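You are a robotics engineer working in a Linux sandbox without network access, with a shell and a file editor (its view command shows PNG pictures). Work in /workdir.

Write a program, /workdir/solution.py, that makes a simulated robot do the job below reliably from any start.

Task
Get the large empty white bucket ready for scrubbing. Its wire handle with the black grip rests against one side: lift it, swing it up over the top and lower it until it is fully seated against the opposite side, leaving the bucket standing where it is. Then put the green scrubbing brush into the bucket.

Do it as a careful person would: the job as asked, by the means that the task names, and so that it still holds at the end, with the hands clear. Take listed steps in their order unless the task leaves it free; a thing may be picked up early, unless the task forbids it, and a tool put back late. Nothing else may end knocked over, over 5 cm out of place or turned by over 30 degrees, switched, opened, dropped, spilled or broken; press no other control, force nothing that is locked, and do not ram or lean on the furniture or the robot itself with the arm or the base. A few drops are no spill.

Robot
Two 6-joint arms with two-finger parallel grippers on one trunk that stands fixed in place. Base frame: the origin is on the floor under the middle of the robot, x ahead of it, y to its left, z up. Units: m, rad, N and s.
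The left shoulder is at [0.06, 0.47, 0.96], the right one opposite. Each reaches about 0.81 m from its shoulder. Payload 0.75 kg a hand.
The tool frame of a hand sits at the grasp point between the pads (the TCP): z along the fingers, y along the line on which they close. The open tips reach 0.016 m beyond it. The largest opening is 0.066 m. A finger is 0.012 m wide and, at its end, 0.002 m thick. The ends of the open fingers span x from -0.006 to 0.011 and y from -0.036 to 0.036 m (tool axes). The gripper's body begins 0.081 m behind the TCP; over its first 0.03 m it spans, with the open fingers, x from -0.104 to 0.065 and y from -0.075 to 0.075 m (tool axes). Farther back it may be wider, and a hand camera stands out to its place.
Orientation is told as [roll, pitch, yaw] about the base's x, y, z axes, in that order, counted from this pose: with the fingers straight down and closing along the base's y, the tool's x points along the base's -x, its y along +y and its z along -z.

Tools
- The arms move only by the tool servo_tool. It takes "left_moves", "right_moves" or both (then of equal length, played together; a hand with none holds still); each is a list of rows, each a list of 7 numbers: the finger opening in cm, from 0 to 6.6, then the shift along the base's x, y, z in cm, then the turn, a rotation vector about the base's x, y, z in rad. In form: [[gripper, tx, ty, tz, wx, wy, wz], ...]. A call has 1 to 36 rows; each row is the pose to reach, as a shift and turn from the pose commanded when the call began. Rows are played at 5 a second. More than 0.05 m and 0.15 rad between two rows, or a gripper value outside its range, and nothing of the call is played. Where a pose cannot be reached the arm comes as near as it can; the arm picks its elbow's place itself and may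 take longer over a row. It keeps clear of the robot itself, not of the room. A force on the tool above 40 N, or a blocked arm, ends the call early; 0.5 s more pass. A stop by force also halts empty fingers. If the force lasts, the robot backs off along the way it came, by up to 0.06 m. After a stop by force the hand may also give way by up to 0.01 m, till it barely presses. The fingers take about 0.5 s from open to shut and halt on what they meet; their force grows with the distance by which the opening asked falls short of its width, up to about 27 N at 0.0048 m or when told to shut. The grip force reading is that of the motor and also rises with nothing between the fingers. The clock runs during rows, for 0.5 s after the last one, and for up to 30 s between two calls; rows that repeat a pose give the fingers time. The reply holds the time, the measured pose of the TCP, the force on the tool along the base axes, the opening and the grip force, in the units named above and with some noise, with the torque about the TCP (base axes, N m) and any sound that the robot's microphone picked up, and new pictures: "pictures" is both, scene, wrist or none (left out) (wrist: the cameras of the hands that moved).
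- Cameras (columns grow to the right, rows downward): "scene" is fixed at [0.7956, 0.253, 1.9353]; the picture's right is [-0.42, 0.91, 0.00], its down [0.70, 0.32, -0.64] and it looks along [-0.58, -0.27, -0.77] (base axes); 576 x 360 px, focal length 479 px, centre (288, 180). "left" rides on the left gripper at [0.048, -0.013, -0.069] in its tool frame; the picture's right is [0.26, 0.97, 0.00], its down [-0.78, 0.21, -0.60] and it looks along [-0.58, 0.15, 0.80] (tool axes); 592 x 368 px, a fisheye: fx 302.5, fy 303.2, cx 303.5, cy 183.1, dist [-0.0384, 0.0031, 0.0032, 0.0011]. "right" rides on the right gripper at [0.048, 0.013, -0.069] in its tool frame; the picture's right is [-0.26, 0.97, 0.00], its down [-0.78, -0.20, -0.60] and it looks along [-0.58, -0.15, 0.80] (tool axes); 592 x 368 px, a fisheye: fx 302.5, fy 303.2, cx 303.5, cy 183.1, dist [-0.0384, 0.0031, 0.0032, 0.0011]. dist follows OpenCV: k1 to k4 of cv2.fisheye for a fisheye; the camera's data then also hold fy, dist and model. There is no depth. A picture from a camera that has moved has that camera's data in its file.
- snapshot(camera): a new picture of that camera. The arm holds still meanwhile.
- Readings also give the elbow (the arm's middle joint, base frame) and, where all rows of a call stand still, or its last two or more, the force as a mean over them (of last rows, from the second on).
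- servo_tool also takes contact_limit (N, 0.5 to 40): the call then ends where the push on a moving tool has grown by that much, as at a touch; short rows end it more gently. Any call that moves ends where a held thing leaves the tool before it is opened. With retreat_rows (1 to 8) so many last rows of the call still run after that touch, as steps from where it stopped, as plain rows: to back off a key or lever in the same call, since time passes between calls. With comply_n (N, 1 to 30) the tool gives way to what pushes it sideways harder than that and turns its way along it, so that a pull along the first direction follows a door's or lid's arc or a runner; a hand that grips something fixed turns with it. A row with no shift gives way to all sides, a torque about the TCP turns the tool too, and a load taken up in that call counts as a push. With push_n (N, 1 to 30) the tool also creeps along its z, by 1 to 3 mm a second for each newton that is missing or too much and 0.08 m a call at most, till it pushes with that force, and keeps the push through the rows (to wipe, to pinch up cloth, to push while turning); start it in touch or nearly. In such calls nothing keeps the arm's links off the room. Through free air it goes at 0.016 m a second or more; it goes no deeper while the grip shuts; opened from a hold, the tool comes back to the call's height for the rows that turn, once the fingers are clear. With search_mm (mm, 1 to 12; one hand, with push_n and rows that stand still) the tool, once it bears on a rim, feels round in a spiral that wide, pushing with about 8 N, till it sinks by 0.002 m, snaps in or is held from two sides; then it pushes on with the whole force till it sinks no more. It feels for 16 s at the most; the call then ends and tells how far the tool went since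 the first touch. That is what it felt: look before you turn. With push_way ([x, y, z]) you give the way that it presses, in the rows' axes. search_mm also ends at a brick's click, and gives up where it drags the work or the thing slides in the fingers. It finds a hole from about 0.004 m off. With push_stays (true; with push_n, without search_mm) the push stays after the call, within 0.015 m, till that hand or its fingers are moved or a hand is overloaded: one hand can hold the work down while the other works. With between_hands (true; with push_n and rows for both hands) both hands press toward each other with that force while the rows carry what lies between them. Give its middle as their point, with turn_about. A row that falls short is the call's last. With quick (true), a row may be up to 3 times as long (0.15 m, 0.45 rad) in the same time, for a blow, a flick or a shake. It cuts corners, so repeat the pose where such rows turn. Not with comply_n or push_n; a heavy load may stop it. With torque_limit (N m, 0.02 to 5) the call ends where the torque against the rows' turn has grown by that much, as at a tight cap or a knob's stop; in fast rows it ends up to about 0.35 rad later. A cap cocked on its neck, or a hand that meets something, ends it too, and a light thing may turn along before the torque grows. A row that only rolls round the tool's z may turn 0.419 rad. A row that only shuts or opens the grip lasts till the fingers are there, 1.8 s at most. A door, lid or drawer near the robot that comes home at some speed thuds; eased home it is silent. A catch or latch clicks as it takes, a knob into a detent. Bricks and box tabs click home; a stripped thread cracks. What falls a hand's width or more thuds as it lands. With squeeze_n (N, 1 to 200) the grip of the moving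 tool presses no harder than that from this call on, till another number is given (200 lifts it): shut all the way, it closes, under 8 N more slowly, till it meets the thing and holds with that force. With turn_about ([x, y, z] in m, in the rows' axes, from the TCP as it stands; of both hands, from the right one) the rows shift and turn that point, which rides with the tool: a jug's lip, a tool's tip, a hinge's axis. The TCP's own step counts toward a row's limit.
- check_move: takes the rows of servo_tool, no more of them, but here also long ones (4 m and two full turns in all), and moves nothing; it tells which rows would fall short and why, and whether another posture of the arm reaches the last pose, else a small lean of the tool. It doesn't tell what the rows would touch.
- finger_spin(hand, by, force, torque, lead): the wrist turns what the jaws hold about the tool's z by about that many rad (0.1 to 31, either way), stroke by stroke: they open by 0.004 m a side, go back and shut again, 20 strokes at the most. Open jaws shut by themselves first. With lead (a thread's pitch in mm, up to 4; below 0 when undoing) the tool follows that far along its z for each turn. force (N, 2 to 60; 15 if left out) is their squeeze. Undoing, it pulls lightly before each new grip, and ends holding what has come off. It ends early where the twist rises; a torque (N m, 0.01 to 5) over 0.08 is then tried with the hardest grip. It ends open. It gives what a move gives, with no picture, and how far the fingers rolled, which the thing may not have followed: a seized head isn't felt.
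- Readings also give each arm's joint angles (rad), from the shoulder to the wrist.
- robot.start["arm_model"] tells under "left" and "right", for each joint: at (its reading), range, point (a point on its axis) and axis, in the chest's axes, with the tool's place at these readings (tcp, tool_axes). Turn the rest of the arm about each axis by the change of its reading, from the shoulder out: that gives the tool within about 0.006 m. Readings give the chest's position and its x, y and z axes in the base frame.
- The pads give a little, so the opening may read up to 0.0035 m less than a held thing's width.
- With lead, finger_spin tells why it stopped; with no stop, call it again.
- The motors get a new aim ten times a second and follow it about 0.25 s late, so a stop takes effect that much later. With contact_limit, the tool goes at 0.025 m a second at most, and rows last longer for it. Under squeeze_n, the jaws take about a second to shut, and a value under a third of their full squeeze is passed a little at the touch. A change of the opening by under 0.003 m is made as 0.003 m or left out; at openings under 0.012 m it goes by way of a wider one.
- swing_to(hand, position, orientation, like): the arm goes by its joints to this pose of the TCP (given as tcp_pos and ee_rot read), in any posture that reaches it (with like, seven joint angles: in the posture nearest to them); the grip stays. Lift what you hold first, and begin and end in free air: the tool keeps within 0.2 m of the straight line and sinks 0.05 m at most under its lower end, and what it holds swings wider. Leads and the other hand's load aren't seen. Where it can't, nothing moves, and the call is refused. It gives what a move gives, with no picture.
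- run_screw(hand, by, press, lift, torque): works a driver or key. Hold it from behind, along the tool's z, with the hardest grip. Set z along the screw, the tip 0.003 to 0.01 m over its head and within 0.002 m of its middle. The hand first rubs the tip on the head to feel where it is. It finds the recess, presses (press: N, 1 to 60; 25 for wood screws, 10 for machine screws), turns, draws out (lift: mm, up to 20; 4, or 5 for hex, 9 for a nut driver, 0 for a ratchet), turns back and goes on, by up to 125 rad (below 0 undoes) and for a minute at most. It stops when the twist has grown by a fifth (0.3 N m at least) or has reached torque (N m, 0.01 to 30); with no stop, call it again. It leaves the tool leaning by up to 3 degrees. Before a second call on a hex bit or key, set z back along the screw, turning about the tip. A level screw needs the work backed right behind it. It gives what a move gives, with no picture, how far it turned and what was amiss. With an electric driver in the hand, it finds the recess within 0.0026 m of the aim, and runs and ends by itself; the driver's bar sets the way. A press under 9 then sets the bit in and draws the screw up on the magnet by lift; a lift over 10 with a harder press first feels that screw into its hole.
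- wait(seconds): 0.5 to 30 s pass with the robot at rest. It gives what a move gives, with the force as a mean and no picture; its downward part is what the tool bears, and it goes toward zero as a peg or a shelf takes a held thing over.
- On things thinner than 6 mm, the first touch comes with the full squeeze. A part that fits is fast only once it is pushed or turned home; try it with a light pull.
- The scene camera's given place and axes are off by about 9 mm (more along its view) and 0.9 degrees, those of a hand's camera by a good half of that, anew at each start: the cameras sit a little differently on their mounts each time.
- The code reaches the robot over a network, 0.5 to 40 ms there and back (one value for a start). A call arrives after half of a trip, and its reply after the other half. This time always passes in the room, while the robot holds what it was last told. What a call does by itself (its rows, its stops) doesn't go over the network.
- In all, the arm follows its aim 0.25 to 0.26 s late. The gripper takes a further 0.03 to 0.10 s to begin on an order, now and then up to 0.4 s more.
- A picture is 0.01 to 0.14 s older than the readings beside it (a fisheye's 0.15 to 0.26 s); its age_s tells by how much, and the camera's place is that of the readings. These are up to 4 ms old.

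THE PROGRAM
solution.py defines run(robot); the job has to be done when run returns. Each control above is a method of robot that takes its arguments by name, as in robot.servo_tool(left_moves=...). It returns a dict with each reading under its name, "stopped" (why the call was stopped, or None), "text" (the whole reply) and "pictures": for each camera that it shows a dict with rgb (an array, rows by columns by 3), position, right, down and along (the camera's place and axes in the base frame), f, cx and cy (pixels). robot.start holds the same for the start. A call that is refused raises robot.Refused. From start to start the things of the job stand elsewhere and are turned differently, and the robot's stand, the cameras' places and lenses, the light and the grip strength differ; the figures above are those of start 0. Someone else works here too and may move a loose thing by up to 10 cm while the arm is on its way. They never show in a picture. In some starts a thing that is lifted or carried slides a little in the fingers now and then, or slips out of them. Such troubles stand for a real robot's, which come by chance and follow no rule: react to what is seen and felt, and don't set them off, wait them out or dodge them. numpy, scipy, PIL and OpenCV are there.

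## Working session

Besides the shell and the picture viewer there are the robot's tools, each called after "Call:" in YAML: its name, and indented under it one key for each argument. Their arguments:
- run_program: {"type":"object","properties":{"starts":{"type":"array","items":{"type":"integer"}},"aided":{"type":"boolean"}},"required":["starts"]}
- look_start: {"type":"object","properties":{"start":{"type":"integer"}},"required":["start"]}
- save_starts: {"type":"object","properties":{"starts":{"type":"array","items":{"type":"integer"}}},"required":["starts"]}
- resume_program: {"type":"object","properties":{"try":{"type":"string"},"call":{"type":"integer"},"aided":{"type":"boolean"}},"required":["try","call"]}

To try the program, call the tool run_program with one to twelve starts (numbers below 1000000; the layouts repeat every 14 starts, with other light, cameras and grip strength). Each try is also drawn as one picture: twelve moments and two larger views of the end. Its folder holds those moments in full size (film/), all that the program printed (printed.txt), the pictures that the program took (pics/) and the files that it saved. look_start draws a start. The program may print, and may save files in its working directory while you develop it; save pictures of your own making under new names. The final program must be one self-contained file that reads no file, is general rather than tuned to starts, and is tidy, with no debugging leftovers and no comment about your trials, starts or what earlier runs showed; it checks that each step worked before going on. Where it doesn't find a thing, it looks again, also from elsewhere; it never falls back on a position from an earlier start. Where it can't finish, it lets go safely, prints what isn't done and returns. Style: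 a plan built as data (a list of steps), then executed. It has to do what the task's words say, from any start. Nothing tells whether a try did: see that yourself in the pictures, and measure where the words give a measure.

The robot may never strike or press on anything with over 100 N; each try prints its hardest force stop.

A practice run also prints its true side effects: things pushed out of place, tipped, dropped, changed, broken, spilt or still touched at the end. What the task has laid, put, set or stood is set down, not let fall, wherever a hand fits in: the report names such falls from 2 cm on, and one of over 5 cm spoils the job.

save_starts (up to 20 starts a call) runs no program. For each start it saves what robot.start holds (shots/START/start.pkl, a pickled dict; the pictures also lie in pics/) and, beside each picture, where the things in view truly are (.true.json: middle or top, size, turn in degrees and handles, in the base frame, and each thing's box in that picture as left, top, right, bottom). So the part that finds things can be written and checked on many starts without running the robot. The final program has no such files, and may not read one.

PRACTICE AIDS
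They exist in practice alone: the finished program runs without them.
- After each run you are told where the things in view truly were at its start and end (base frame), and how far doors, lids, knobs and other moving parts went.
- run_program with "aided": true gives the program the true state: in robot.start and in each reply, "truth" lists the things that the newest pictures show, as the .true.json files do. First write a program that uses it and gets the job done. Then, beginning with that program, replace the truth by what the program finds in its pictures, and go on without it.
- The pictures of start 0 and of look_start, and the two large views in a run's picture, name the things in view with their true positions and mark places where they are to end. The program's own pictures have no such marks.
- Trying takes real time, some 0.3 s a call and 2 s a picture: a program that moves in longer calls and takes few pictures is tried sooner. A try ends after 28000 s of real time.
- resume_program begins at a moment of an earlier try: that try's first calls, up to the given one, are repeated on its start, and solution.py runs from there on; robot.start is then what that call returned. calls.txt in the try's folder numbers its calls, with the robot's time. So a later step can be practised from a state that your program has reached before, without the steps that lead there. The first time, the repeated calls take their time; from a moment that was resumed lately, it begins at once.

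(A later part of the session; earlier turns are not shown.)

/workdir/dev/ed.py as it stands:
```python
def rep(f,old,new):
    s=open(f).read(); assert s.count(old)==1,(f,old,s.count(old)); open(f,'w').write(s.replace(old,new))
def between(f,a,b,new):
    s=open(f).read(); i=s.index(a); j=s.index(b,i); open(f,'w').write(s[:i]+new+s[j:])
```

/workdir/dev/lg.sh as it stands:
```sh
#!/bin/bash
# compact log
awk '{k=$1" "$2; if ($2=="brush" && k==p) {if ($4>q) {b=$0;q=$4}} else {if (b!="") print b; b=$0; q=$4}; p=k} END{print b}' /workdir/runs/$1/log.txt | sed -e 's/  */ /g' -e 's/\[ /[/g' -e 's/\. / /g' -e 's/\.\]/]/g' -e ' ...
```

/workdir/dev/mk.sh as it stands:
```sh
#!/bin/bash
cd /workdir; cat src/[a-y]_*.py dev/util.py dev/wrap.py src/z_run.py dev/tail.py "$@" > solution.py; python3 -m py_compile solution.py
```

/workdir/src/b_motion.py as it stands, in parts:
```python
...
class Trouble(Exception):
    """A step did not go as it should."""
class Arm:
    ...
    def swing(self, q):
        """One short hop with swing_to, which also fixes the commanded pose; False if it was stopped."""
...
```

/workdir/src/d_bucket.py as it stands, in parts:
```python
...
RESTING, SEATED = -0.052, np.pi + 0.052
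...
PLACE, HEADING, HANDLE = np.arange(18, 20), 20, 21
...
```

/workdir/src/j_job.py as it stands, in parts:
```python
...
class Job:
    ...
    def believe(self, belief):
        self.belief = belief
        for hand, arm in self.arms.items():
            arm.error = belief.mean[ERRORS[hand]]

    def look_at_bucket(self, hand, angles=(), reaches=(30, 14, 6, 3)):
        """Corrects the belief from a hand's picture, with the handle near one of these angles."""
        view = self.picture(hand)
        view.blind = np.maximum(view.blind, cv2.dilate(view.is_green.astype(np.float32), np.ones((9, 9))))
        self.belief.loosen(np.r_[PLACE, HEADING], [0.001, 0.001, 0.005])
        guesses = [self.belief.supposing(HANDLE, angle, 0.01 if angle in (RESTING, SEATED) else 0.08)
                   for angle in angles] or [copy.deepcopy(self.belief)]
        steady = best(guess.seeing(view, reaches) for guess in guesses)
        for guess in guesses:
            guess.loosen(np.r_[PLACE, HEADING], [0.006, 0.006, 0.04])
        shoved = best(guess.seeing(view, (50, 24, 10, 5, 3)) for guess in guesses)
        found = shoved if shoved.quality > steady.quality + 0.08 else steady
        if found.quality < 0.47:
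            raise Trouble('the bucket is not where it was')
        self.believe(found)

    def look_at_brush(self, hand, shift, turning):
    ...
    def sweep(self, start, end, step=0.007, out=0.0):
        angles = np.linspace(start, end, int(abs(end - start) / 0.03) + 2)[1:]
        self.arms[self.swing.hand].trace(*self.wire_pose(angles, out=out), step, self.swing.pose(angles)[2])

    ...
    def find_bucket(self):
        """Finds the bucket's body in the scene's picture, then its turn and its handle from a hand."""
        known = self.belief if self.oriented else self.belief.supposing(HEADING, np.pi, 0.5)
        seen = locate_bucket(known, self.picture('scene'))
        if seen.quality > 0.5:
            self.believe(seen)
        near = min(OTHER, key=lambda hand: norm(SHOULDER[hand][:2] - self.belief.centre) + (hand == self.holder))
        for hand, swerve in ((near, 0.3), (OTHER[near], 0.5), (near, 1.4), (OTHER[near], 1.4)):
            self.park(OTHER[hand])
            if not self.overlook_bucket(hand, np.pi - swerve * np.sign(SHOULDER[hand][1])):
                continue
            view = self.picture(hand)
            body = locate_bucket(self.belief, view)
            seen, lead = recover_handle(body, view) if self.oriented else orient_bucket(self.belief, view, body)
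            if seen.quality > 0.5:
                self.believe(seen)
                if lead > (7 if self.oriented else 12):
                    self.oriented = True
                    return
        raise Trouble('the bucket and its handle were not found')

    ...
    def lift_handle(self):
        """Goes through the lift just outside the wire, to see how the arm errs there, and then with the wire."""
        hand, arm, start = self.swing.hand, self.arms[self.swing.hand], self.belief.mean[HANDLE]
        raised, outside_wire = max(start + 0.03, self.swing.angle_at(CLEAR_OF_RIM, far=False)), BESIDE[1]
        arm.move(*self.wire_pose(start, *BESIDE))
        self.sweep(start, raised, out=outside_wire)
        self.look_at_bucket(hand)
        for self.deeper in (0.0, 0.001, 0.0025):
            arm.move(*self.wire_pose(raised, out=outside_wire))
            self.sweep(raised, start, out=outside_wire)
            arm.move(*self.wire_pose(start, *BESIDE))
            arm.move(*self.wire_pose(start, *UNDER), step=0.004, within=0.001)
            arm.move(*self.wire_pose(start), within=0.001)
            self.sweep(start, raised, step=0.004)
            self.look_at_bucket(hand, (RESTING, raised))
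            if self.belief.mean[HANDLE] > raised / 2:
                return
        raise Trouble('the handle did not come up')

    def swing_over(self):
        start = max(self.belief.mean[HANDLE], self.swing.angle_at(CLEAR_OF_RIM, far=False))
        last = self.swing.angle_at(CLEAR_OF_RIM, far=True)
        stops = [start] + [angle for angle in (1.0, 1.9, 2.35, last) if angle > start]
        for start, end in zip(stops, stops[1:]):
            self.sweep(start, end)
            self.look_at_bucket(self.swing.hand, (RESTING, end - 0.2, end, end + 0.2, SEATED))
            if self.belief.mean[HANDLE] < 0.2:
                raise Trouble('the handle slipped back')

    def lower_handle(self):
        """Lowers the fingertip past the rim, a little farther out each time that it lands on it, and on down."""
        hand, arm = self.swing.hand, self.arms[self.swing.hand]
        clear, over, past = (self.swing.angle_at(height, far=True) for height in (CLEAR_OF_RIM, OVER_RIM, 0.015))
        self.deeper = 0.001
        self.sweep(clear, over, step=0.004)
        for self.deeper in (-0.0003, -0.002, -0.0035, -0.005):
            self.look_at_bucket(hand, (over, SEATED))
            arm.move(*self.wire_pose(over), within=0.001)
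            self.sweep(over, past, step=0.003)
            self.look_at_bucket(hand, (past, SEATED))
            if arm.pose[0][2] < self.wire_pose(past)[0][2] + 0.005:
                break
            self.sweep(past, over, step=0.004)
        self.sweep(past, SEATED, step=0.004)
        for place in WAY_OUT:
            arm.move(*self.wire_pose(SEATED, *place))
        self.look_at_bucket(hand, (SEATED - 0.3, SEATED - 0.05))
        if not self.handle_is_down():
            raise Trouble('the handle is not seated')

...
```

```bash
cd /workdir; cat > /tmp/e.py <<'EOF'
exec(open('dev/ed.py').read())
f='src/j_job.py'
rep(f,"def look_at_bucket(self, hand, angles=(), reaches=(30, 14, 6, 3)):","def look_at_bucket(self, hand, angles=(), reaches=(30, 14, 6, 3), least=0.43):")
rep(f,"        if found.quality < 0.47:\n            raise Trouble('the bucket is not where it was')\n        self.believe(found)\n",
"        if found.quality < least:\n            raise Trouble('the bucket is not where it was')\n        self.believe(found)\n\n"
"    def look_at_wire(self, *angles):\n        \"\"\"The same from the hand at the wire, which sees but a small part of the bucket.\"\"\"\n        self.look_at_bucket(self.swing.hand, angles, least=0.36)\n")
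rep(f,"        hand, arm, start = self.swing.hand, self.arms[self.swing.hand], self.belief.mean[HANDLE]\n","        arm, start = self.arms[self.swing.hand], self.belief.mean[HANDLE]\n")
rep(f,"        self.sweep(start, raised, out=outside_wire)\n        self.look_at_bucket(hand)\n","        self.sweep(start, raised, out=outside_wire)\n        self.look_at_bucket(arm.hand, least=0.4)\n")
rep(f,"self.look_at_bucket(hand, (RESTING, raised))","self.look_at_wire(RESTING, raised)")
rep(f,"self.look_at_bucket(self.swing.hand, (RESTING, end - 0.2, end, end + 0.2, SEATED))","self.look_at_wire(RESTING, end - 0.2, end, end + 0.2, SEATED)")
rep(f,"        hand, arm = self.swing.hand, self.arms[self.swing.hand]\n        clear,","        arm = self.arms[self.swing.hand]\n        clear,")
rep(f,"self.look_at_bucket(hand, (over, SEATED))","self.look_at_wire(over, SEATED)")
rep(f,"self.look_at_bucket(hand, (past, SEATED))","self.look_at_wire(past, SEATED)")
rep(f,"self.look_at_bucket(hand, (SEATED - 0.3, SEATED - 0.05))","self.look_at_wire(SEATED - 0.3, SEATED - 0.05)")
rep(f,"        if seen.quality > 0.5:\n            self.believe(seen)\n        near","        if seen.quality > 0.45:\n            self.believe(seen)\n        near")
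rep(f,"            if seen.quality > 0.5:\n                self.believe(seen)\n                if lead","            if seen.quality > 0.45:\n                self.believe(seen)\n                if lead")
rep('src/e_swing.py',"0.1438","0.1435")
EOF
python3 /tmp/e.py; dev/mk.sh; dev/lg.sh 029_start19 | head -40
```

```text
== get the arms ready None
== find the bucket 1.6
 orient q 0.67 lead 33
 1 found q 0.67 r [4 -16 -12 6 38 -27] > r 304.3 z 455.9 psi -0.05 [0.426 -0.088] 151 | psi -0.05 [0.437, -0.084] 151 t0
== reach for the handle 7.5
 swing right 1 1 0.5 0.0 0.3 [0.88, 0.76]
 2 look q 0.62 r [7 -7 -10 -1 36 -38] r 300.9 z 452.4 > r 298.5 z 447.6 psi -0.05 [0.429 -0.087] 151 | psi -0.05 [0.437, -0.084] 151 t0
 swing right 1 1 0.6 0.0 0.15 [0.88, 0.76]
 3 look q 0.60 r [4 -8 -3 32 20 -60] r 207.3 z 293.8 > r 204.2 z 284.8 psi -0.04 [0.428 -0.083] 152 | psi -0.05 [0.437, -0.084] 151 t0
== lift the handle 21.9
 4 look q 0.75 r [-2 -4 -3 32 20 -54] r 151.3 z 292.1 > r 148.1 z 290.8 psi -0.04 [0.427 -0.083] 152 | psi -0.05 [0.437, -0.084] 151 t0
 5 look q 0.63 r [-1 -9 -3 38 23 -61] r 135.7 z 286.5 > r 136.8 z 287.0 psi 0.40 [0.428 -0.083] 151 | psi 0.40 [0.437, -0.084] 151 t0
== swing the handle over the top 43.2
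 6 look q 0.63 r [-7 9 -18 33 28 -53] r 135.0 z 337.5 > r 129.4 z 336.3 psi 1.02 [0.428 -0.083] 151 | psi 1.02 [0.434, -0.085] 151 t0
 7 look q 0.63 r [-7 2 -10 25 19 -50] r 136.6 z 350.5 > r 136.5 z 349.4 psi 1.93 [0.428 -0.084] 151 | psi 1.94 [0.432, -0.087] 151 t0
 8 look q 0.57 r [-8 4 -11 27 19 -43] r 136.4 z 322.0 > r 136.6 z 322.0 psi 2.37 [0.427 -0.084] 151 | psi 2.38 [0.431, -0.087] 150 t0
 9 look q 0.58 r [-12 10 -12 36 16 -43] r 137.0 z 287.9 > r 138.7 z 285.3 psi 2.75 [0.428 -0.082] 152 | psi 2.73 [0.431, -0.087] 150 t0
== lower the handle till it is seated 62.9
10 look q 0.63 r [-10 5 -8 31 13 -38] r 144.0 z 272.4 > r 142.7 z 272.8 psi 2.88 [0.427 -0.084] 151 | psi 2.88 [0.431, -0.087] 150 t0
11 look q 0.62 r [-9 5 -9 28 14 -41] r 144.9 z 257.3 > r 143.8 z 257.3 psi 3.02 [0.427 -0.084] 151 | psi 3.02 [0.431, -0.087] 150 t0
12 look q 0.62 r [-9 3 -6 28 9 -37] r 184.0 z 255.8 > r 184.2 z 255.8 psi 3.20 [0.427 -0.084] 150 | psi 3.19 [0.431, -0.087] 150 t0
Done: the handle is seated on the other side and the brush is in the bucket.
```

Call:
run_program:
  starts: [107,102,111,104,112,113,122,118,121,125,115,119]

```text
start 107: the program ran to its end; ended at 229 s after 143 calls; force stops 0; side effects: none; picture: runs/030_start107/film.png
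truly, at the start (base frame, m): bucket handle middle [0.442, 0.078, 1.098], turned to 93.0 degrees (shut 93.0, open -93.0); scrubbing brush middle [0.494, 0.234, 0.902], turned -69.0 degrees; bucket middle [0.49, -0.046, 0.992], turned -159.0 degrees; wooden spoon middle [0.55, 0.58, 0.868], turned 88.0 degrees
truly, at the end (base frame, m): bucket handle middle [0.536, -0.17, 1.098], turned to -93.0 degrees (shut 93.0, open -93.0); scrubbing brush middle [0.487, -0.05, 0.906], turned 42.0 degrees; bucket middle [0.489, -0.046, 0.992], turned -159.0 degrees; wooden spoon middle [0.55, 0.58, 0.868], turned 88.0 degrees
truly, parts that move: bucket handle turns from 93 (shut) to -93 (open) degrees: 93 at the start, -93 to 93 on the way, -93 at the end; bench burner spark button slides from 0 (shut) to 6 (open) mm: -0 at the start, -0 to -0 on the way, -0 at the end; bench burner knob turns from 0 (shut) to 160 (open) degrees: 0 at the start, 0 to 0 on the way, 0 at the end
   swing right 1 1 0.7 0.6 0.0 [0.93, 0.77]
   swing right 1 1 0.7 0.6 0.0 [0.93, 0.77]
   take l end-1 t58 cam-out
   take r end+1 t15 cam-in
Done: the handle is seated on the other side and the brush is in the bucket.

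start 102: the program ran to its end; ended at 205 s after 136 calls; force stops 0; side effects: none; picture: runs/030_start102/film.png
truly, at the start (base frame, m): bucket handle middle [0.425, 0.021, 1.098], turned to 93.0 degrees (shut 93.0, open -93.0); scrubbing brush middle [0.391, 0.277, 0.902], turned 71.0 degrees; bucket middle [0.482, -0.099, 0.992], turned -155.0 degrees
truly, at the end (base frame, m): bucket handle middle [0.539, -0.219, 1.098], turned to -93.0 degrees (shut 93.0, open -93.0); scrubbing brush middle [0.473, -0.104, 0.906], turned 35.0 degrees; bucket middle [0.481, -0.1, 0.992], turned -154.0 degrees
truly, parts that move: bucket handle turns from 93 (shut) to -93 (open) degrees: 93 at the start, -93 to 93 on the way, -93 at the end; bench burner knob turns from 0 (shut) to 160 (open) degrees: 0 at the start, 0 to 0 on the way, 0 at the end; bench burner spark button slides from 0 (shut) to 6 (open) mm: -0 at the start, -0 to -0 on the way, -0 at the end
   swing right 1 1 0.6 0.3 0.0 [0.94, 0.7]
   swing right 1 1 0.6 0.3 0.0 [0.94, 0.79]
   take l end+1 t30 cam-in
   take r end-1 t45 cam-out
Done: the handle is seated on the other side and the brush is in the bucket.

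start 111: the program ran to its end; ended at 204 s after 123 calls; force stops 0; side effects: none; picture: runs/030_start111/film.png
truly, at the start (base frame, m): bucket handle middle [0.399, -0.108, 1.098], turned to 93.0 degrees (shut 93.0, open -93.0); scrubbing brush middle [0.41, 0.336, 0.902], turned 101.0 degrees; bucket middle [0.46, 0.01, 0.992], turned -27.0 degrees; wooden spoon middle [0.545, 0.589, 0.868], turned 88.0 degrees; bench burner knob middle [0.632, 0.428, 0.923], turned to 0.0 degrees (shut 0.0, open 160.0)
truly, at the end (base frame, m): bucket handle middle [0.518, 0.13, 1.098], turned to -93.0 degrees (shut 93.0, open -93.0); scrubbing brush middle [0.441, 0.022, 0.906], turned 134.0 degrees; bucket middle [0.457, 0.013, 0.992], turned -27.0 degrees; wooden spoon middle [0.545, 0.589, 0.868], turned 88.0 degrees; bench burner knob middle [0.632, 0.428, 0.923], turned to 0.0 degrees (shut 0.0, open 160.0); bench burner spark button middle [0.634, 0.32, 0.923], slid to -0.0 (shut 0.0, open 0.006)
truly, parts that move: bucket handle turns from 93 (shut) to -93 (open) degrees: 93 at the start, -93 to 93 on the way, -93 at the end; bench burner knob turns from 0 (shut) to 160 (open) degrees: 0 at the start, 0 to 0 on the way, 0 at the end; bench burner spark button slides from 0 (shut) to 6 (open) mm: -0 at the start, -0 to -0 on the way, -0 at the end
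   swing left -1 1 0.7 0.45 0.0 [0.89, 0.84]
   swing left -1 1 0.8 0.3 0.0 [0.89, 0.84]
   take l end+1 t15 cam-in
Could not pick up the brush: the brush is not where it was.
   take l end-1 t15 cam-in
Done: the handle is seated on the other side and the brush is in the bucket.

start 104: the program ran to its end; ended at 233 s after 136 calls; force stops 0; side effects: scrubbing brush was let fall 2 cm into its place; picture: runs/030_start104/film.png
truly, at the start (base frame, m): bucket handle middle [0.309, -0.046, 1.098], turned to 93.0 degrees (shut 93.0, open -93.0); scrubbing brush middle [0.38, 0.24, 0.902], turned 156.0 degrees; bucket middle [0.438, -0.015, 0.992], turned -77.0 degrees; wooden spoon middle [0.469, 0.63, 0.868], turned 88.0 degrees; bench burner knob middle [0.632, 0.428, 0.923], turned to 0.0 degrees (shut 0.0, open 160.0); bench burner spark button middle [0.634, 0.32, 0.923], slid to -0.0 (shut 0.0, open 0.006)
truly, at the end (base frame, m): bucket handle middle [0.569, 0.016, 1.098], turned to -93.0 degrees (shut 93.0, open -93.0); scrubbing brush middle [0.422, -0.008, 0.906], turned 126.0 degrees; bucket middle [0.439, -0.012, 0.992], turned -78.0 degrees; wooden spoon middle [0.469, 0.63, 0.868], turned 88.0 degrees; bench burner knob middle [0.632, 0.428, 0.923], turned to 0.0 degrees (shut 0.0, open 160.0); bench burner spark button middle [0.634, 0.32, 0.923], slid to -0.0 (shut 0.0, open 0.006)
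truly, parts that move: bucket handle turns from 93 (shut) to -93 (open) degrees: 93 at the start, -93 to 93 on the way, -93 at the end; bench burner knob turns from 0 (shut) to 160 (open) degrees: 0 at the start, 0 to 0 on the way, 0 at the end; bench burner spark button slides from 0 (shut) to 6 (open) mm: -0 at the start, -0 to -0 on the way, -0 at the end
   swing left -1 1 0.7 0.0 0.6 [0.88, 0.72]
   swing left -1 1 0.7 0.0 0.6 [0.88, 0.72]
   take l end+1 t15 cam-in
Could not pick up the brush: the brush is not where it was.
   take l end-1 t0 cam-in
Done: the handle is seated on the other side and the brush is in the bucket.

start 112: the program ran to its end; ended at 276 s after 178 calls; force stops 0; side effects: none; picture: runs/030_start112/film.png
truly, at the start (base frame, m): bucket handle middle [0.325, -0.165, 1.098], turned to 93.0 degrees (shut 93.0, open -93.0); scrubbing brush middle [0.365, 0.089, 0.902], turned -65.0 degrees; bucket middle [0.458, -0.17, 0.992], turned -92.0 degrees; wooden spoon middle [0.481, 0.48, 0.868], turned 88.0 degrees; bench burner knob middle [0.632, 0.278, 0.923], turned to 0.0 degrees (shut 0.0, open 160.0)
truly, at the end (base frame, m): bucket handle middle [0.59, -0.177, 1.098], turned to -93.0 degrees (shut 93.0, open -93.0); scrubbing brush middle [0.459, -0.17, 0.906], turned -142.0 degrees; bucket middle [0.457, -0.172, 0.992], turned -92.0 degrees
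truly, parts that move: bucket handle turns from 93 (shut) to -93 (open) degrees: 93 at the start, -93 to 93 on the way, -93 at the end; bench burner knob turns from 0 (shut) to 160 (open) degrees: 0 at the start, 0 to 0 on the way, 0 at the end; bench burner spark button slides from 0 (shut) to 6 (open) mm: -0 at the start, -0 to -0 on the way, -0 at the end
   swing right 1 -1 0.8 0.0 0.8 [0.88, 0.88]
   swing right 1 1 0.8 -0.45 0.8 [0.88, 0.88]
   take l end-1 t58 cam-in
   !! servo_tool stopped in row 7 (left hand): the held thing left the tool; the commanded pose is now the measured one []
Could not get the brush into the better hand: the left arm was stopped on its way.
   take l end-1 t58 cam-in
   take r end+1 t15 cam-out
Done: the handle is seated on the other side and the brush is in the bucket.

start 113: the program ran to its end; ended at 224 s after 139 calls; force stops 0; side effects: none; picture: runs/030_start113/film.png
truly, at the start (base frame, m): bucket handle middle [0.304, -0.146, 1.098], turned to 93.0 degrees (shut 93.0, open -93.0); scrubbing brush middle [0.505, 0.128, 0.902], turned 13.0 degrees; bucket middle [0.437, -0.142, 0.992], turned -88.0 degrees; wooden spoon middle [0.545, 0.426, 0.868], turned 88.0 degrees
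truly, at the end (base frame, m): bucket handle middle [0.57, -0.141, 1.098], turned to -93.0 degrees (shut 93.0, open -93.0); scrubbing brush middle [0.44, -0.144, 0.906], turned -137.0 degrees; bucket middle [0.437, -0.144, 0.992], turned -89.0 degrees; wooden spoon middle [0.545, 0.426, 0.868], turned 88.0 degrees
truly, parts that move: bucket handle turns from 93 (shut) to -93 (open) degrees: 93 at the start, -93 to 93 on the way, -93 at the end; bench burner knob turns from 0 (shut) to 160 (open) degrees: 0 at the start, 0 to 0 on the way, 0 at the end; bench burner spark button slides from 0 (shut) to 6 (open) mm: -0 at the start, -0 to -0 on the way, -0 at the end
   swing right 1 1 0.7 -0.45 0.8 [0.85, 0.88]
   swing right 1 1 0.7 -0.45 0.8 [0.85, 0.88]
   take l end-1 t58 cam-in
   take r end+1 t15 cam-out
Done: the handle is seated on the other side and the brush is in the bucket.

start 122: the program ran to its end; ended at 205 s after 120 calls; force stops 0; side effects: none; picture: runs/030_start122/film.png
truly, at the start (base frame, m): bucket handle middle [0.287, -0.076, 1.098], turned to 93.0 degrees (shut 93.0, open -93.0); scrubbing brush middle [0.343, 0.272, 0.902], turned 152.0 degrees; bucket middle [0.405, -0.015, 0.992], turned -63.0 degrees; wooden spoon middle [0.452, 0.63, 0.868], turned 88.0 degrees; bench burner knob middle [0.632, 0.428, 0.923], turned to 0.0 degrees (shut 0.0, open 160.0); bench burner spark button middle [0.634, 0.32, 0.923], slid to -0.0 (shut 0.0, open 0.006)
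truly, at the end (base frame, m): bucket handle middle [0.519, 0.049, 1.098], turned to -93.0 degrees (shut 93.0, open -93.0); scrubbing brush middle [0.396, 0.005, 0.906], turned 129.0 degrees; bucket middle [0.401, -0.011, 0.992], turned -63.0 degrees; wooden spoon middle [0.452, 0.63, 0.868], turned 88.0 degrees; bench burner knob middle [0.632, 0.428, 0.923], turned to 0.0 degrees (shut 0.0, open 160.0); bench burner spark button middle [0.634, 0.32, 0.923], slid to -0.0 (shut 0.0, open 0.006)
truly, parts that move: bucket handle turns from 93 (shut) to -93 (open) degrees: 93 at the start, -93 to 93 on the way, -93 at the end; bench burner knob turns from 0 (shut) to 160 (open) degrees: 0 at the start, 0 to 0 on the way, 0 at the end; bench burner spark button slides from 0 (shut) to 6 (open) mm: -0 at the start, -0 to -0 on the way, -0 at the end
   swing left -1 1 0.7 0.0 0.15 [0.83, 0.78]
   swing left -1 1 0.7 0.0 0.15 [0.83, 0.78]
   take l end-1 t0 cam-in
Could not pick up the brush: the brush is not where it was.
   take l end-1 t0 cam-in
Done: the handle is seated on the other side and the brush is in the bucket.

start 118: the program ran to its end; ended at 217 s after 128 calls; force stops 0; side effects: scrubbing brush was let fall 2 cm into its place; picture: runs/030_start118/film.png
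truly, at the start (base frame, m): bucket handle middle [0.309, -0.046, 1.098], turned to 93.0 degrees (shut 93.0, open -93.0); scrubbing brush middle [0.38, 0.24, 0.902], turned 156.0 degrees; bucket middle [0.438, -0.015, 0.992], turned -77.0 degrees; wooden spoon middle [0.469, 0.63, 0.868], turned 88.0 degrees; bench burner knob middle [0.632, 0.428, 0.923], turned to 0.0 degrees (shut 0.0, open 160.0); bench burner spark button middle [0.634, 0.32, 0.923], slid to -0.0 (shut 0.0, open 0.006)
truly, at the end (base frame, m): bucket handle middle [0.568, 0.016, 1.098], turned to -93.0 degrees (shut 93.0, open -93.0); scrubbing brush middle [0.436, -0.002, 0.906], turned 131.0 degrees; bucket middle [0.439, -0.014, 0.992], turned -77.0 degrees; wooden spoon middle [0.469, 0.63, 0.868], turned 88.0 degrees; bench burner knob middle [0.632, 0.428, 0.923], turned to 0.0 degrees (shut 0.0, open 160.0); bench burner spark button middle [0.634, 0.32, 0.923], slid to -0.0 (shut 0.0, open 0.006)
truly, parts that move: bucket handle turns from 93 (shut) to -93 (open) degrees: 93 at the start, -93 to 93 on the way, -93 at the end; bench burner knob turns from 0 (shut) to 160 (open) degrees: 0 at the start, 0 to 0 on the way, 0 at the end; bench burner spark button slides from 0 (shut) to 6 (open) mm: -0 at the start, -0 to -0 on the way, -0 at the end
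   swing left -1 1 0.7 0.0 0.6 [0.91, 0.75]
   swing left -1 1 0.7 0.0 0.6 [0.91, 0.75]
   take l end+1 t30 cam-in
Could not pick up the brush: the brush is not where it was.
   take l end-1 t0 cam-in
Done: the handle is seated on the other side and the brush is in the bucket.

start 121: the program ran to its end; ended at 216 s after 141 calls; force stops 0; side effects: scrubbing brush was let fall 4 cm into its place; picture: runs/030_start121/film.png
truly, at the start (base frame, m): bucket handle middle [0.442, 0.078, 1.098], turned to 93.0 degrees (shut 93.0, open -93.0); scrubbing brush middle [0.494, 0.234, 0.902], turned -69.0 degrees; bucket middle [0.49, -0.046, 0.992], turned -159.0 degrees; wooden spoon middle [0.55, 0.58, 0.868], turned 88.0 degrees
truly, at the end (base frame, m): bucket handle middle [0.534, -0.171, 1.098], turned to -93.0 degrees (shut 93.0, open -93.0); scrubbing brush middle [0.486, -0.047, 0.906], turned 43.0 degrees; bucket middle [0.488, -0.047, 0.992], turned -160.0 degrees; wooden spoon middle [0.55, 0.58, 0.868], turned 88.0 degrees
truly, parts that move: bucket handle turns from 93 (shut) to -93 (open) degrees: 93 at the start, -93 to 93 on the way, -93 at the end; bench burner spark button slides from 0 (shut) to 6 (open) mm: -0 at the start, -0 to -0 on the way, -0 at the end; bench burner knob turns from 0 (shut) to 160 (open) degrees: 0 at the start, 0 to 0 on the way, 0 at the end
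   swing right 1 1 0.7 0.6 0.0 [0.91, 0.86]
   swing right 1 1 0.7 0.6 0.0 [0.91, 0.86]
   take l end-1 t58 cam-out
   take r end+1 t15 cam-in
Done: the handle is seated on the other side and the brush is in the bucket.

start 125: the program ran to its end; ended at 180 s after 112 calls; force stops 0; side effects: none; picture: runs/030_start125/film.png
truly, at the start (base frame, m): bucket handle middle [0.399, -0.108, 1.098], turned to 93.0 degrees (shut 93.0, open -93.0); scrubbing brush middle [0.41, 0.336, 0.902], turned 101.0 degrees; bucket middle [0.46, 0.01, 0.992], turned -27.0 degrees; wooden spoon middle [0.545, 0.589, 0.868], turned 88.0 degrees; bench burner knob middle [0.632, 0.428, 0.923], turned to 0.0 degrees (shut 0.0, open 160.0); bench burner spark button middle [0.634, 0.32, 0.923], slid to -0.0 (shut 0.0, open 0.006)
truly, at the end (base frame, m): bucket handle middle [0.52, 0.128, 1.098], turned to -93.0 degrees (shut 93.0, open -93.0); scrubbing brush middle [0.45, 0.016, 0.906], turned -49.0 degrees; bucket middle [0.459, 0.01, 0.992], turned -27.0 degrees; wooden spoon middle [0.545, 0.589, 0.868], turned 88.0 degrees; bench burner knob middle [0.632, 0.428, 0.923], turned to 0.0 degrees (shut 0.0, open 160.0); bench burner spark button middle [0.634, 0.32, 0.923], slid to -0.0 (shut 0.0, open 0.006)
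truly, parts that move: bucket handle turns from 93 (shut) to -93 (open) degrees: 93 at the start, -93 to 93 on the way, -93 at the end; bench burner knob turns from 0 (shut) to 160 (open) degrees: 0 at the start, 0 to 0 on the way, 0 at the end; bench burner spark button slides from 0 (shut) to 6 (open) mm: -0 at the start, -0 to -0 on the way, -0 at the end
   swing left -1 1 0.8 0.3 0.0 [0.89, 0.85]
   swing left -1 1 0.7 0.45 0.0 [0.89, 0.85]
   take l end+1 t15 cam-in
Done: the handle is seated on the other side and the brush is in the bucket.

start 115: the program ran to its end; ended at 205 s after 135 calls; force stops 0; side effects: none; picture: runs/030_start115/film.png
truly, at the start (base frame, m): bucket handle middle [0.364, 0.019, 1.098], turned to 93.0 degrees (shut 93.0, open -93.0); scrubbing brush middle [0.387, 0.36, 0.902], turned -54.0 degrees; bucket middle [0.444, -0.087, 0.992], turned -143.0 degrees; wooden spoon middle [0.56, 0.58, 0.868], turned 88.0 degrees
truly, at the end (base frame, m): bucket handle middle [0.524, -0.194, 1.098], turned to -93.0 degrees (shut 93.0, open -93.0); scrubbing brush middle [0.448, -0.079, 0.906], turned -134.0 degrees; bucket middle [0.442, -0.09, 0.992], turned -142.0 degrees; wooden spoon middle [0.56, 0.58, 0.868], turned 88.0 degrees; bench burner knob middle [0.682, 0.378, 0.923], turned to 0.0 degrees (shut 0.0, open 160.0)
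truly, parts that move: bucket handle turns from 93 (shut) to -93 (open) degrees: 93 at the start, -93 to 93 on the way, -93 at the end; bench burner knob turns from 0 (shut) to 160 (open) degrees: 0 at the start, 0 to 0 on the way, 0 at the end; bench burner spark button slides from 0 (shut) to 6 (open) mm: -0 at the start, -0 to -0 on the way, -0 at the end
   swing right 1 1 0.6 0.0 0.0 [0.9, 0.76]
   swing right 1 1 0.6 0.0 0.0 [0.9, 0.76]
   take l end-1 t45 cam-in
   take r end+1 t30 cam-out
Done: the handle is seated on the other side and the brush is in the bucket.

start 119: the program ran to its end; ended at 198 s after 124 calls; force stops 0; side effects: none; picture: runs/030_start119/film.png
truly, at the start (base frame, m): bucket handle middle [0.379, 0.036, 1.098], turned to 93.0 degrees (shut 93.0, open -93.0); scrubbing brush middle [0.368, 0.398, 0.902], turned -157.0 degrees; bucket middle [0.445, -0.079, 0.992], turned -150.0 degrees; wooden spoon middle [0.516, 0.58, 0.868], turned 88.0 degrees; bench burner knob middle [0.632, 0.378, 0.923], turned to 0.0 degrees (shut 0.0, open 160.0)
truly, at the end (base frame, m): bucket handle middle [0.509, -0.195, 1.098], turned to -93.0 degrees (shut 93.0, open -93.0); scrubbing brush middle [0.448, -0.077, 0.906], turned 46.0 degrees; bucket middle [0.444, -0.08, 0.992], turned -150.0 degrees; wooden spoon middle [0.516, 0.58, 0.868], turned 88.0 degrees; bench burner knob middle [0.632, 0.378, 0.923], turned to 0.0 degrees (shut 0.0, open 160.0)
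truly, parts that move: bucket handle turns from 93 (shut) to -93 (open) degrees: 93 at the start, -93 to 93 on the way, -93 at the end; bench burner knob turns from 0 (shut) to 160 (open) degrees: 0 at the start, 0 to 0 on the way, 0 at the end; bench burner spark button slides from 0 (shut) to 6 (open) mm: -0 at the start, -0 to -0 on the way, -0 at the end
   swing right 1 1 0.5 0.45 0.0 [0.89, 0.77]
   swing right 1 1 0.7 0.15 0.0 [0.89, 0.77]
Could not swing the handle over the top: the handle slipped back.
   take l end+1 t45 cam-in
   take r end-1 t30 cam-out
Done: the handle is seated on the other side and the brush is in the bucket.
```

```bash
cd /workdir; for r in 104 118 121 107; do echo "#### $r"; dev/lg.sh 030_start$r | awk '/find the brush/{p=1} p' | tail -32; done
```

```text
#### 104
25 held q 0.46 l d [0 -2 1] [-1 9 -3] at [0.424 0.299 0.983] [-0 -26 157] gap 0.0221 
25 held q 0.23 l d [5 0 2] [-2 -4 4] at [0.459 0.284 0.934] [1 48 165] gap 0.0221 
25 held q 0.36 l d [-3 -4 3] [-1 12 -5] at [0.43 0.298 0.993] [4 -39 154] gap 0.0221 
== get the brush into the better hand 184.4
== bring the brush over the bucket 184.4
26 held q 0.59 l d [-0 -0 3] [4 -1 0] at [0.39 0.048 1.246] [4 52 129] gap 0.0218 
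26 held q 0.50 l d [-2 -3 8] [8 -18 -0] at [0.392 0.046 1.244] [8 52 128] gap 0.0218 
26 held q 0.53 l d [-0 2 -1] [-1 16 0] at [0.388 0.05 1.251] [0 51 129] gap 0.0218 
26 held q 0.36 l d [4 3 -0] [1 -11 3] at [0.405 0.024 1.243] [16 76 143] gap 0.0218 
26 held q 0.34 l d [-2 -1 3] [1 4 -5] at [0.378 0.067 1.257] [-0 22 124] gap 0.0218 
26 held q 0.25 l d [0 1 0] [0 -1 5] at [0.415 0.015 1.262] [158 76 -75] gap 0.0218 
26 held q 0.38 l d [3 1 2] [-4 10 -7] at [0.372 0.077 1.264] [-4 11 122] gap 0.0218 
27 look q 0.83 l [28 -10 1 -35 27 -2] r 183.9 z 417.6 > r 180.1 z 414.3 psi 3.19 [0.439 -0.007] 192 
== set the brush down in the bucket 193.3
28 look q 0.87 l [19 -9 6 -18 21 -16] r 83.3 z 320.5 > r 82.2 z 319.0 psi 3.19 [0.441 -0.008] 192 
29 held q 0.55 l d [1 -1 -1] [0 2 -1] at [0.41 0.033 1.15 ] [3 42 127] gap 0.0218 
29 held q 0.50 l d [-5 -3 3] [5 -15 0] at [0.414 0.028 1.15 ] [8 41 128] gap 0.0218 
29 held q 0.48 l d [-1 3 -4] [-5 17 -1] at [0.408 0.034 1.157] [-1 39 130] gap 0.0218 
29 held q 0.30 l d [5 3 -3] [-2 -8 4] at [0.424 0.01 1.142] [8 65 136] gap 0.0218 
29 held q 0.38 l d [2 -1 -1] [-2 6 -5] at [0.397 0.052 1.165] [1 11 124] gap 0.0218 
29 held q 0.25 l d [-0 -3 4] [2 -3 6] at [0.433 0.005 1.157] [68 84 -169] gap 0.0218 
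29 held q 0.21 l d [-3 -1 1] [-5 8 -8] at [0.397 0.054 1.177] [0 -4 122] gap 0.0218 
30 held q 0.53 l d [-0 -0 1] [3 4 0] at [0.426 0.008 0.937] [7 29 128] gap 0.0211 
30 held q 0.52 l d [-2 -1 9] [4 -10 2] at [0.427 0.008 0.936] [9 32 128] gap 0.0211 
30 held q 0.41 l d [-0 2 -3] [-3 11 -2] at [0.422 0.013 0.941] [2 19 126] gap 0.0211 
30 held q 0.38 l d [1 2 1] [1 -10 4] at [0.437 -0.009 0.925] [9 50 132] gap 0.0211 
30 held q 0.36 l d [-1 -2 1] [1 -1 -5] at [0.416 0.027 0.957] [7 -10 122] gap 0.0211 
30 held q 0.37 l d [7 4 2] [-1 -9 6] at [0.445 -0.02 0.92 ] [15 67 139] gap 0.0211 
30 held q 0.23 l d [-1 -2 -5] [-1 -3 -7] at [0.413 0.033 0.967] [9 -28 118] gap 0.0211 
== see the brush in the bucket 221.2
== take the hands clear 228.6
Done: the handle is seated on the other side and the brush is in the bucket.
#### 118
25 held q 0.43 l d [0 -3 3] [-1 4 -4] at [0.371 0.297 0.979] [3 -30 151] gap 0.0220 
25 held q 0.28 l d [1 -3 5] [0 -9 4] at [0.403 0.279 0.931] [7 42 163] gap 0.0220 
25 held q 0.57 l d [2 -2 1] [-5 12 -5] at [0.373 0.297 0.99 ] [3 -39 148] gap 0.0220 
== get the brush into the better hand 168.8
== bring the brush over the bucket 168.8
26 held q 0.47 l d [-0 0 -0] [0 -2 0] at [0.383 0.049 1.243] [0 49 128] gap 0.0220 
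26 held q 0.48 l d [0 -2 4] [3 -18 -0] at [0.385 0.047 1.24 ] [2 51 127] gap 0.0220 
26 held q 0.41 l d [-1 3 -5] [-4 11 -0] at [0.38 0.053 1.246] [-5 46 127] gap 0.0220 
26 held q 0.31 l d [6 -7 3] [-2 -13 -6] at [0.404 0.038 1.239] [-23 72 107] gap 0.0220 
26 held q 0.30 l d [-1 -0 -1] [-2 2 -4] at [0.37 0.07 1.253] [-3 20 124] gap 0.0220 
26 held q 0.21 l d [3 -1 3] [-2 2 4] at [0.407 0.021 1.259] [165 74 -65] gap 0.0220 
26 held q 0.22 l d [-2 -2 4] [-2 2 -6] at [0.366 0.078 1.267] [-3 3 122] gap 0.0220 
27 look q 0.88 l [17 -10 2 -44 29 25] r 186.4 z 416.1 > r 190.0 z 418.8 psi 3.19 [0.436 -0.014] 193 
== set the brush down in the bucket 177.7
28 look q 0.87 l [12 -7 3 -27 25 -2] r 81.7 z 318.3 > r 78.9 z 315.4 psi 3.19 [0.437 -0.015] 193 
29 held q 0.62 l d [-0 0 0] [-1 1 -0] at [0.41 0.027 1.145] [-2 39 129] gap 0.0220 
29 held q 0.62 l d [-6 -1 4] [1 -16 -1] at [0.414 0.023 1.146] [-0 40 128] gap 0.0220 
29 held q 0.44 l d [-1 2 -5] [-3 16 -0] at [0.408 0.029 1.148] [-4 38 129] gap 0.0220 
29 held q 0.35 l d [4 -6 1] [-4 -14 -5] at [0.431 0.017 1.137] [-13 58 121] gap 0.0220 
29 held q 0.39 l d [-4 -1 1] [-2 4 -4] at [0.399 0.043 1.161] [-3 8 125] gap 0.0220 
29 held q 0.22 l d [5 -3 2] [1 4 3] at [0.436 -0.003 1.152] [143 85 -88] gap 0.0220 
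29 held q 0.23 l d [2 -3 -2] [-1 2 -6] at [0.39 0.057 1.171] [-0 -11 123] gap 0.0220 
30 held q 0.59 l d [1 -1 -1] [1 3 -0] at [0.423 0.002 0.938] [-1 25 127] gap 0.0220 
30 held q 0.51 l d [0 -3 4] [4 -14 -1] at [0.424 0.001 0.934] [2 25 127] gap 0.0220 
30 held q 0.53 l d [-1 3 -2] [-4 18 0] at [0.422 0.003 0.946] [-6 23 127] gap 0.0220 
30 held q 0.34 l d [10 2 1] [-1 -5 2] at [0.434 -0.013 0.923] [0 52 131] gap 0.0220 
30 held q 0.39 l d [-1 -1 2] [-1 1 -4] at [0.414 0.018 0.962] [-1 -11 123] gap 0.0220 
30 held q 0.24 l d [1 -4 3] [3 -2 4] at [0.448 -0.026 0.935] [14 71 141] gap 0.0220 
30 held q 0.53 l d [-2 -2 1] [-2 15 -5] at [0.416 0.017 0.969] [-1 -15 123] gap 0.0220 
== see the brush in the bucket 204.6
== take the hands clear 212.0
Done: the handle is seated on the other side and the brush is in the bucket.
#### 121
27 held q 0.53 r d [6 -6 2] [11 33 -0] at [0.371 0.132 0.956] [55 22 -115] gap 0.0218 
27 held q 0.35 r d [1 1 -3] [-7 -0 4] at [0.358 0.152 0.979] [58 39 -79] gap 0.0218 
27 held q 0.24 r d [-0 13 -0] [-8 2 -6] at [0.363 0.11 0.955] [35 -11 -152] gap 0.0218 
27 held q 0.44 r d [-1 -4 2] [-4 -11 5] at [0.346 0.15 0.984] [67 41 -71] gap 0.0218 
== bring the brush over the bucket 166.9
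28 held q 0.59 r d [-3 1 4] [0 -1 1] at [0.432 -0.101 1.243] [3 -60 45] gap 0.0218 
28 held q 0.50 r d [1 -1 7] [5 15 -1] at [0.436 -0.096 1.242] [8 -60 44] gap 0.0218 
28 held q 0.51 r d [-3 1 -4] [-0 -17 1] at [0.431 -0.101 1.243] [2 -58 45] gap 0.0218 
28 held q 0.25 r d [3 5 -1] [1 4 -5] at [0.445 -0.082 1.258] [83 -85 -33] gap 0.0218 
28 held q 0.40 r d [2 1 -2] [-4 -2 6] at [0.424 -0.111 1.239] [-4 -26 51] gap 0.0218 
28 held q 0.21 r d [2 -6 4] [-1 9 14] at [0.453 -0.091 1.263] [-131 -72 174] gap 0.0218 
28 held q 0.43 r d [4 -3 3] [-3 -7 8] at [0.422 -0.118 1.248] [-1 -14 52] gap 0.0218 
29 look q 0.64 r [0 8 -27 34 -23 -1] r 179.7 z 397.3 > r 179.5 z 396.4 psi 3.19 [0.494 -0.037] 111 
== set the brush down in the bucket 180.4
30 look q 0.73 r [-1 11 -28 36 -24 -5] r 82.3 z 313.4 > r 79.7 z 311.1 psi 3.19 [0.494 -0.037] 111 
31 held q 0.59 r d [3 -0 -0] [0 2 0] at [0.468 -0.064 1.157] [3 -52 46] gap 0.0218 
31 held q 0.60 r d [5 -1 5] [2 17 -1] at [0.47 -0.062 1.156] [6 -54 45] gap 0.0218 
31 held q 0.58 r d [-3 2 -6] [-4 -13 1] at [0.464 -0.069 1.156] [-1 -50 46] gap 0.0218 
31 held q 0.33 r d [-5 2 -2] [3 10 -6] at [0.479 -0.049 1.155] [28 -77 23] gap 0.0218 
31 held q 0.41 r d [0 -2 -0] [-4 -1 5] at [0.457 -0.081 1.158] [-2 -21 51] gap 0.0218 
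31 held q 0.25 r d [2 3 2] [1 15 -9] at [0.482 -0.045 1.167] [96 -83 -45] gap 0.0218 
31 held q 0.49 r d [0 -4 3] [-5 -8 7] at [0.454 -0.086 1.167] [-2 -11 52] gap 0.0218 
32 held q 0.60 r d [-2 -0 1] [-0 1 0] at [0.483 -0.048 0.941] [3 -33 46] gap 0.0218 
32 held q 0.57 r d [3 -2 4] [4 17 -1] at [0.487 -0.044 0.939] [7 -34 45] gap 0.0218 
32 held q 0.42 r d [2 -2 -3] [0 -8 2] at [0.483 -0.049 0.944] [3 -25 47] gap 0.0218 
32 held q 0.29 r d [-3 -0 4] [4 3 -6] at [0.494 -0.035 0.943] [20 -64 32] gap 0.0218 
32 held q 0.37 r d [2 1 -4] [-8 -1 5] at [0.475 -0.058 0.945] [-5 -1 51] gap 0.0218 
32 held q 0.24 r d [1 -1 -1] [7 3 -9] at [0.503 -0.025 0.952] [56 -78 0] gap 0.0218 
32 held q 0.45 r d [0 -4 4] [-4 -10 7] at [0.476 -0.063 0.959] [1 7 51] gap 0.0218 
== see the brush in the bucket 207.0
== take the hands clear 212.7
Done: the handle is seated on the other side and the brush is in the bucket.
#### 107
27 held q 0.25 r d [2 -5 4] [8 4 -5] at [0.464 -0.06 1.21 ] [60 -15 -97] gap 0.0224 
27 held q 0.35 r d [1 -1 -2] [-5 -8 3] at [0.442 -0.039 1.221] [47 17 -49] gap 0.0224 
27 held q 0.21 r d [-0 -4 8] [6 14 -7] at [0.468 -0.061 1.207] [62 -18 -105] gap 0.0224 
27 held q 0.31 r d [2 -3 -0] [-5 -7 4] at [0.433 -0.041 1.227] [54 26 -32] gap 0.0224 
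== bring the brush over the bucket 180.5
28 held q 0.62 r d [-5 1 1] [-1 -3 -0] at [0.425 -0.096 1.245] [-2 -61 45] gap 0.0224 
28 held q 0.63 r d [-3 -0 12] [0 14 1] at [0.425 -0.097 1.245] [-1 -62 45] gap 0.0224 
28 held q 0.62 r d [-4 1 -9] [-1 -20 -1] at [0.425 -0.096 1.245] [-2 -61 45] gap 0.0224 
28 held q 0.63 r d [2 -1 21] [1 31 1] at [0.425 -0.097 1.245] [-1 -62 45] gap 0.0224 
28 held q 0.44 r d [4 0 1] [-5 -8 4] at [0.417 -0.107 1.25 ] [-8 -32 50] gap 0.0224 
28 held q 0.26 r d [3 -10 0] [4 1 13] at [0.446 -0.084 1.274] [-146 -67 -169] gap 0.0224 
28 held q 0.38 r d [6 -1 0] [-6 -6 5] at [0.413 -0.114 1.251] [-8 -13 51] gap 0.0224 
29 look q 0.69 r [16 -10 4 30 -35 -16] r 185.8 z 404.7 > r 182.3 z 400.9 psi 3.19 [0.486 -0.035] 111 
== set the brush down in the bucket 188.2
30 look q 0.77 r [13 -7 4 31 -41 -13] r 80.2 z 311.7 > r 80.3 z 311.3 psi 3.20 [0.488 -0.033] 111 
31 held q 0.62 r d [-0 0 -0] [-0 1 -0] at [0.457 -0.06 1.15 ] [-1 -52 44] gap 0.0224 
31 held q 0.66 r d [1 -2 10] [2 17 1] at [0.457 -0.061 1.149] [1 -53 44] gap 0.0224 
31 held q 0.64 r d [1 1 -10] [-0 -16 -1] at [0.458 -0.06 1.151] [-1 -52 44] gap 0.0224 
31 held q 0.59 r d [-2 -10 4] [15 27 -0] at [0.468 -0.05 1.144] [17 -60 41] gap 0.0224 
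31 held q 0.40 r d [3 -1 -2] [-3 -6 3] at [0.448 -0.074 1.155] [-6 -25 49] gap 0.0224 
31 held q 0.23 r d [4 10 -1] [-7 7 -7] at [0.474 -0.035 1.171] [128 -79 -91] gap 0.0224 
31 held q 0.47 r d [3 -4 3] [-3 -4 4] at [0.442 -0.083 1.164] [-5 -6 50] gap 0.0224 
32 held q 0.61 r d [3 -2 -0] [2 2 1] at [0.479 -0.043 0.939] [-1 -33 45] gap 0.0224 
32 held q 0.60 r d [5 -2 9] [2 19 1] at [0.479 -0.044 0.939] [-1 -34 45] gap 0.0224 
32 held q 0.61 r d [4 -1 -10] [2 -15 -0] at [0.48 -0.043 0.939] [-1 -33 45] gap 0.0224 
32 held q 0.54 r d [-1 -9 7] [14 27 1] at [0.486 -0.038 0.929] [12 -43 44] gap 0.0224 
32 held q 0.43 r d [2 -2 1] [-3 -6 3] at [0.469 -0.058 0.95 ] [-6 -7 48] gap 0.0224 
32 held q 0.27 r d [1 9 3] [-7 11 -6] at [0.495 -0.02 0.943] [16 -75 20] gap 0.0224 
32 held q 0.45 r d [2 -4 2] [-4 -9 4] at [0.466 -0.063 0.958] [-5 7 49] gap 0.0224 
== see the brush in the bucket 216.7
== take the hands clear 224.1
Done: the handle is seated on the other side and the brush is in the bucket.
```

```bash
cd /workdir; dev/lg.sh 030_start119 | head -36; ls runs/030_start121
```

```text
== get the arms ready None
== find the bucket 1.5
 orient q 0.52 lead 14
 1 found q 0.52 r [-1 -4 -0 14 32 21] > r 289.9 z 448.8 psi -0.06 [0.433 -0.068] 121 
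== reach for the handle 7.3
 swing right 1 1 0.5 0.45 0.0 [0.89, 0.77]
 2 look q 0.53 r [7 5 -4 -28 19 65] r 296.2 z 444.4 > r 303.1 z 447.5 psi -0.06 [0.445 -0.071] 118 
 swing right 1 1 0.7 0.15 0.0 [0.89, 0.77]
 3 look q 0.62 r [3 4 -1 -15 6 49] r 207.3 z 295.1 > r 203.4 z 292.3 psi -0.06 [0.444 -0.069] 119 
== lift the handle 21.7
 4 look q 0.56 r [3 2 -9 -11 12 34] r 151.1 z 291.4 > r 152.1 z 294.7 psi -0.05 [0.443 -0.07 ] 119 
 5 look q 0.46 r [2 7 -14 -12 14 29] r 136.8 z 288.0 > r 136.0 z 287.6 psi 0.42 [0.442 -0.072] 119 
== swing the handle over the top 42.1
 6 look q 0.59 r [6 -4 10 -9 14 42] r 135.0 z 330.1 > r 136.9 z 327.9 psi 0.96 [0.443 -0.072] 120 
 7 look q 0.60 r [8 -2 -0 -12 37 36] r 137.0 z 344.2 > r 135.5 z 344.5 psi -0.05 [0.441 -0.076] 116 
Could not swing the handle over the top: the handle slipped back.
== back off 53.2
== find the bucket 56.7
 recover q 0.50 lead 14 psi 3.19
 9 found q 0.50 r [7 -2 1 -6 21 40] > r 293.1 z 446.7 psi 3.19 [0.437 -0.071] 117 
== see the handle seated 61.9
10 look q 0.51 r [13 -8 -4 -27 31 61] r 299.5 z 447.7 > r 297.1 z 447.1 psi 3.19 [0.438 -0.08 ] 116 
11 look q 0.58 l [-5 -14 -9 -12 15 9] r 296.0 z 448.4 > r 307.4 z 457.2 psi 3.19 [0.438 -0.08 ] 116 
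== find the brush 73.9
13 locate ('q 0.74', ([0.366, 0.404, 0.903]), ([-2., 1., -156])) 
== pick up the brush 81.2
 take l end+1 t45 cam-in
14 brush q 0.71 l d [-6 39 15] [4 1 -1] at [0.376 0.389 0.912] [3 1 -157] gap 0.0659 
15 brush q 0.70 l d [0 0 -0] [0 0 0] at [0.376 0.388 0.912] [3 1 -157] gap 0.0659 
16 brush q 0.73 l d [0 -2 -1] [-1 -0 0] at [0.375 0.391 0.911] [2 1 -157] gap 0.0659 
17 brush q 0.70 l d [1 -1 -0] [-1 0 -0] at [0.374 0.391 0.91 ] [1 1 -157] gap 0.0560 
18 held q 0.72 l d [0 0 1] [-0 -0 0] at [0.373 0.388 0.961] [1 1 -157] gap 0.0237 
18 held q 0.72 l d [3 0 10] [-0 17 0] at [0.373 0.388 0.961] [1 0 -157] gap 0.0237 
18 held q 0.72 l d [-0 0 -7] [-0 -17 0] at [0.373 0.388 0.961] [1 1 -157] gap 0.0237 
18 held q 0.44 l d [4 4 7] [-7 30 1] at [0.37 0.387 0.953] [-6 -4 -156] gap 0.0237 
18 held q 0.39 l d [4 3 5] [-0 -21 -2] at [0.369 0.384 0.976] [0 14 -159] gap 0.0237 
calls.txt
film
film.png
fit01.jpg
fit02.jpg
fit03.jpg
fit04.jpg
fit05.jpg
fit06.jpg
fit07.jpg
fit08.jpg
fit09.jpg
fit10.jpg
fit11.jpg
fit12.jpg
fit13.jpg
fit14.jpg
fit16.jpg
fit17.jpg
fit18.jpg
fit19.jpg
fit20.jpg
fit21.jpg
fit22.jpg
fit23.jpg
fit24.jpg
fit25.jpg
fit26.jpg
fit27.jpg
fit28.jpg
fit29.jpg
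fit30.jpg
fit31.jpg
fit32.jpg
log.pkl
log.txt
pics
printed.txt
solution.py
```

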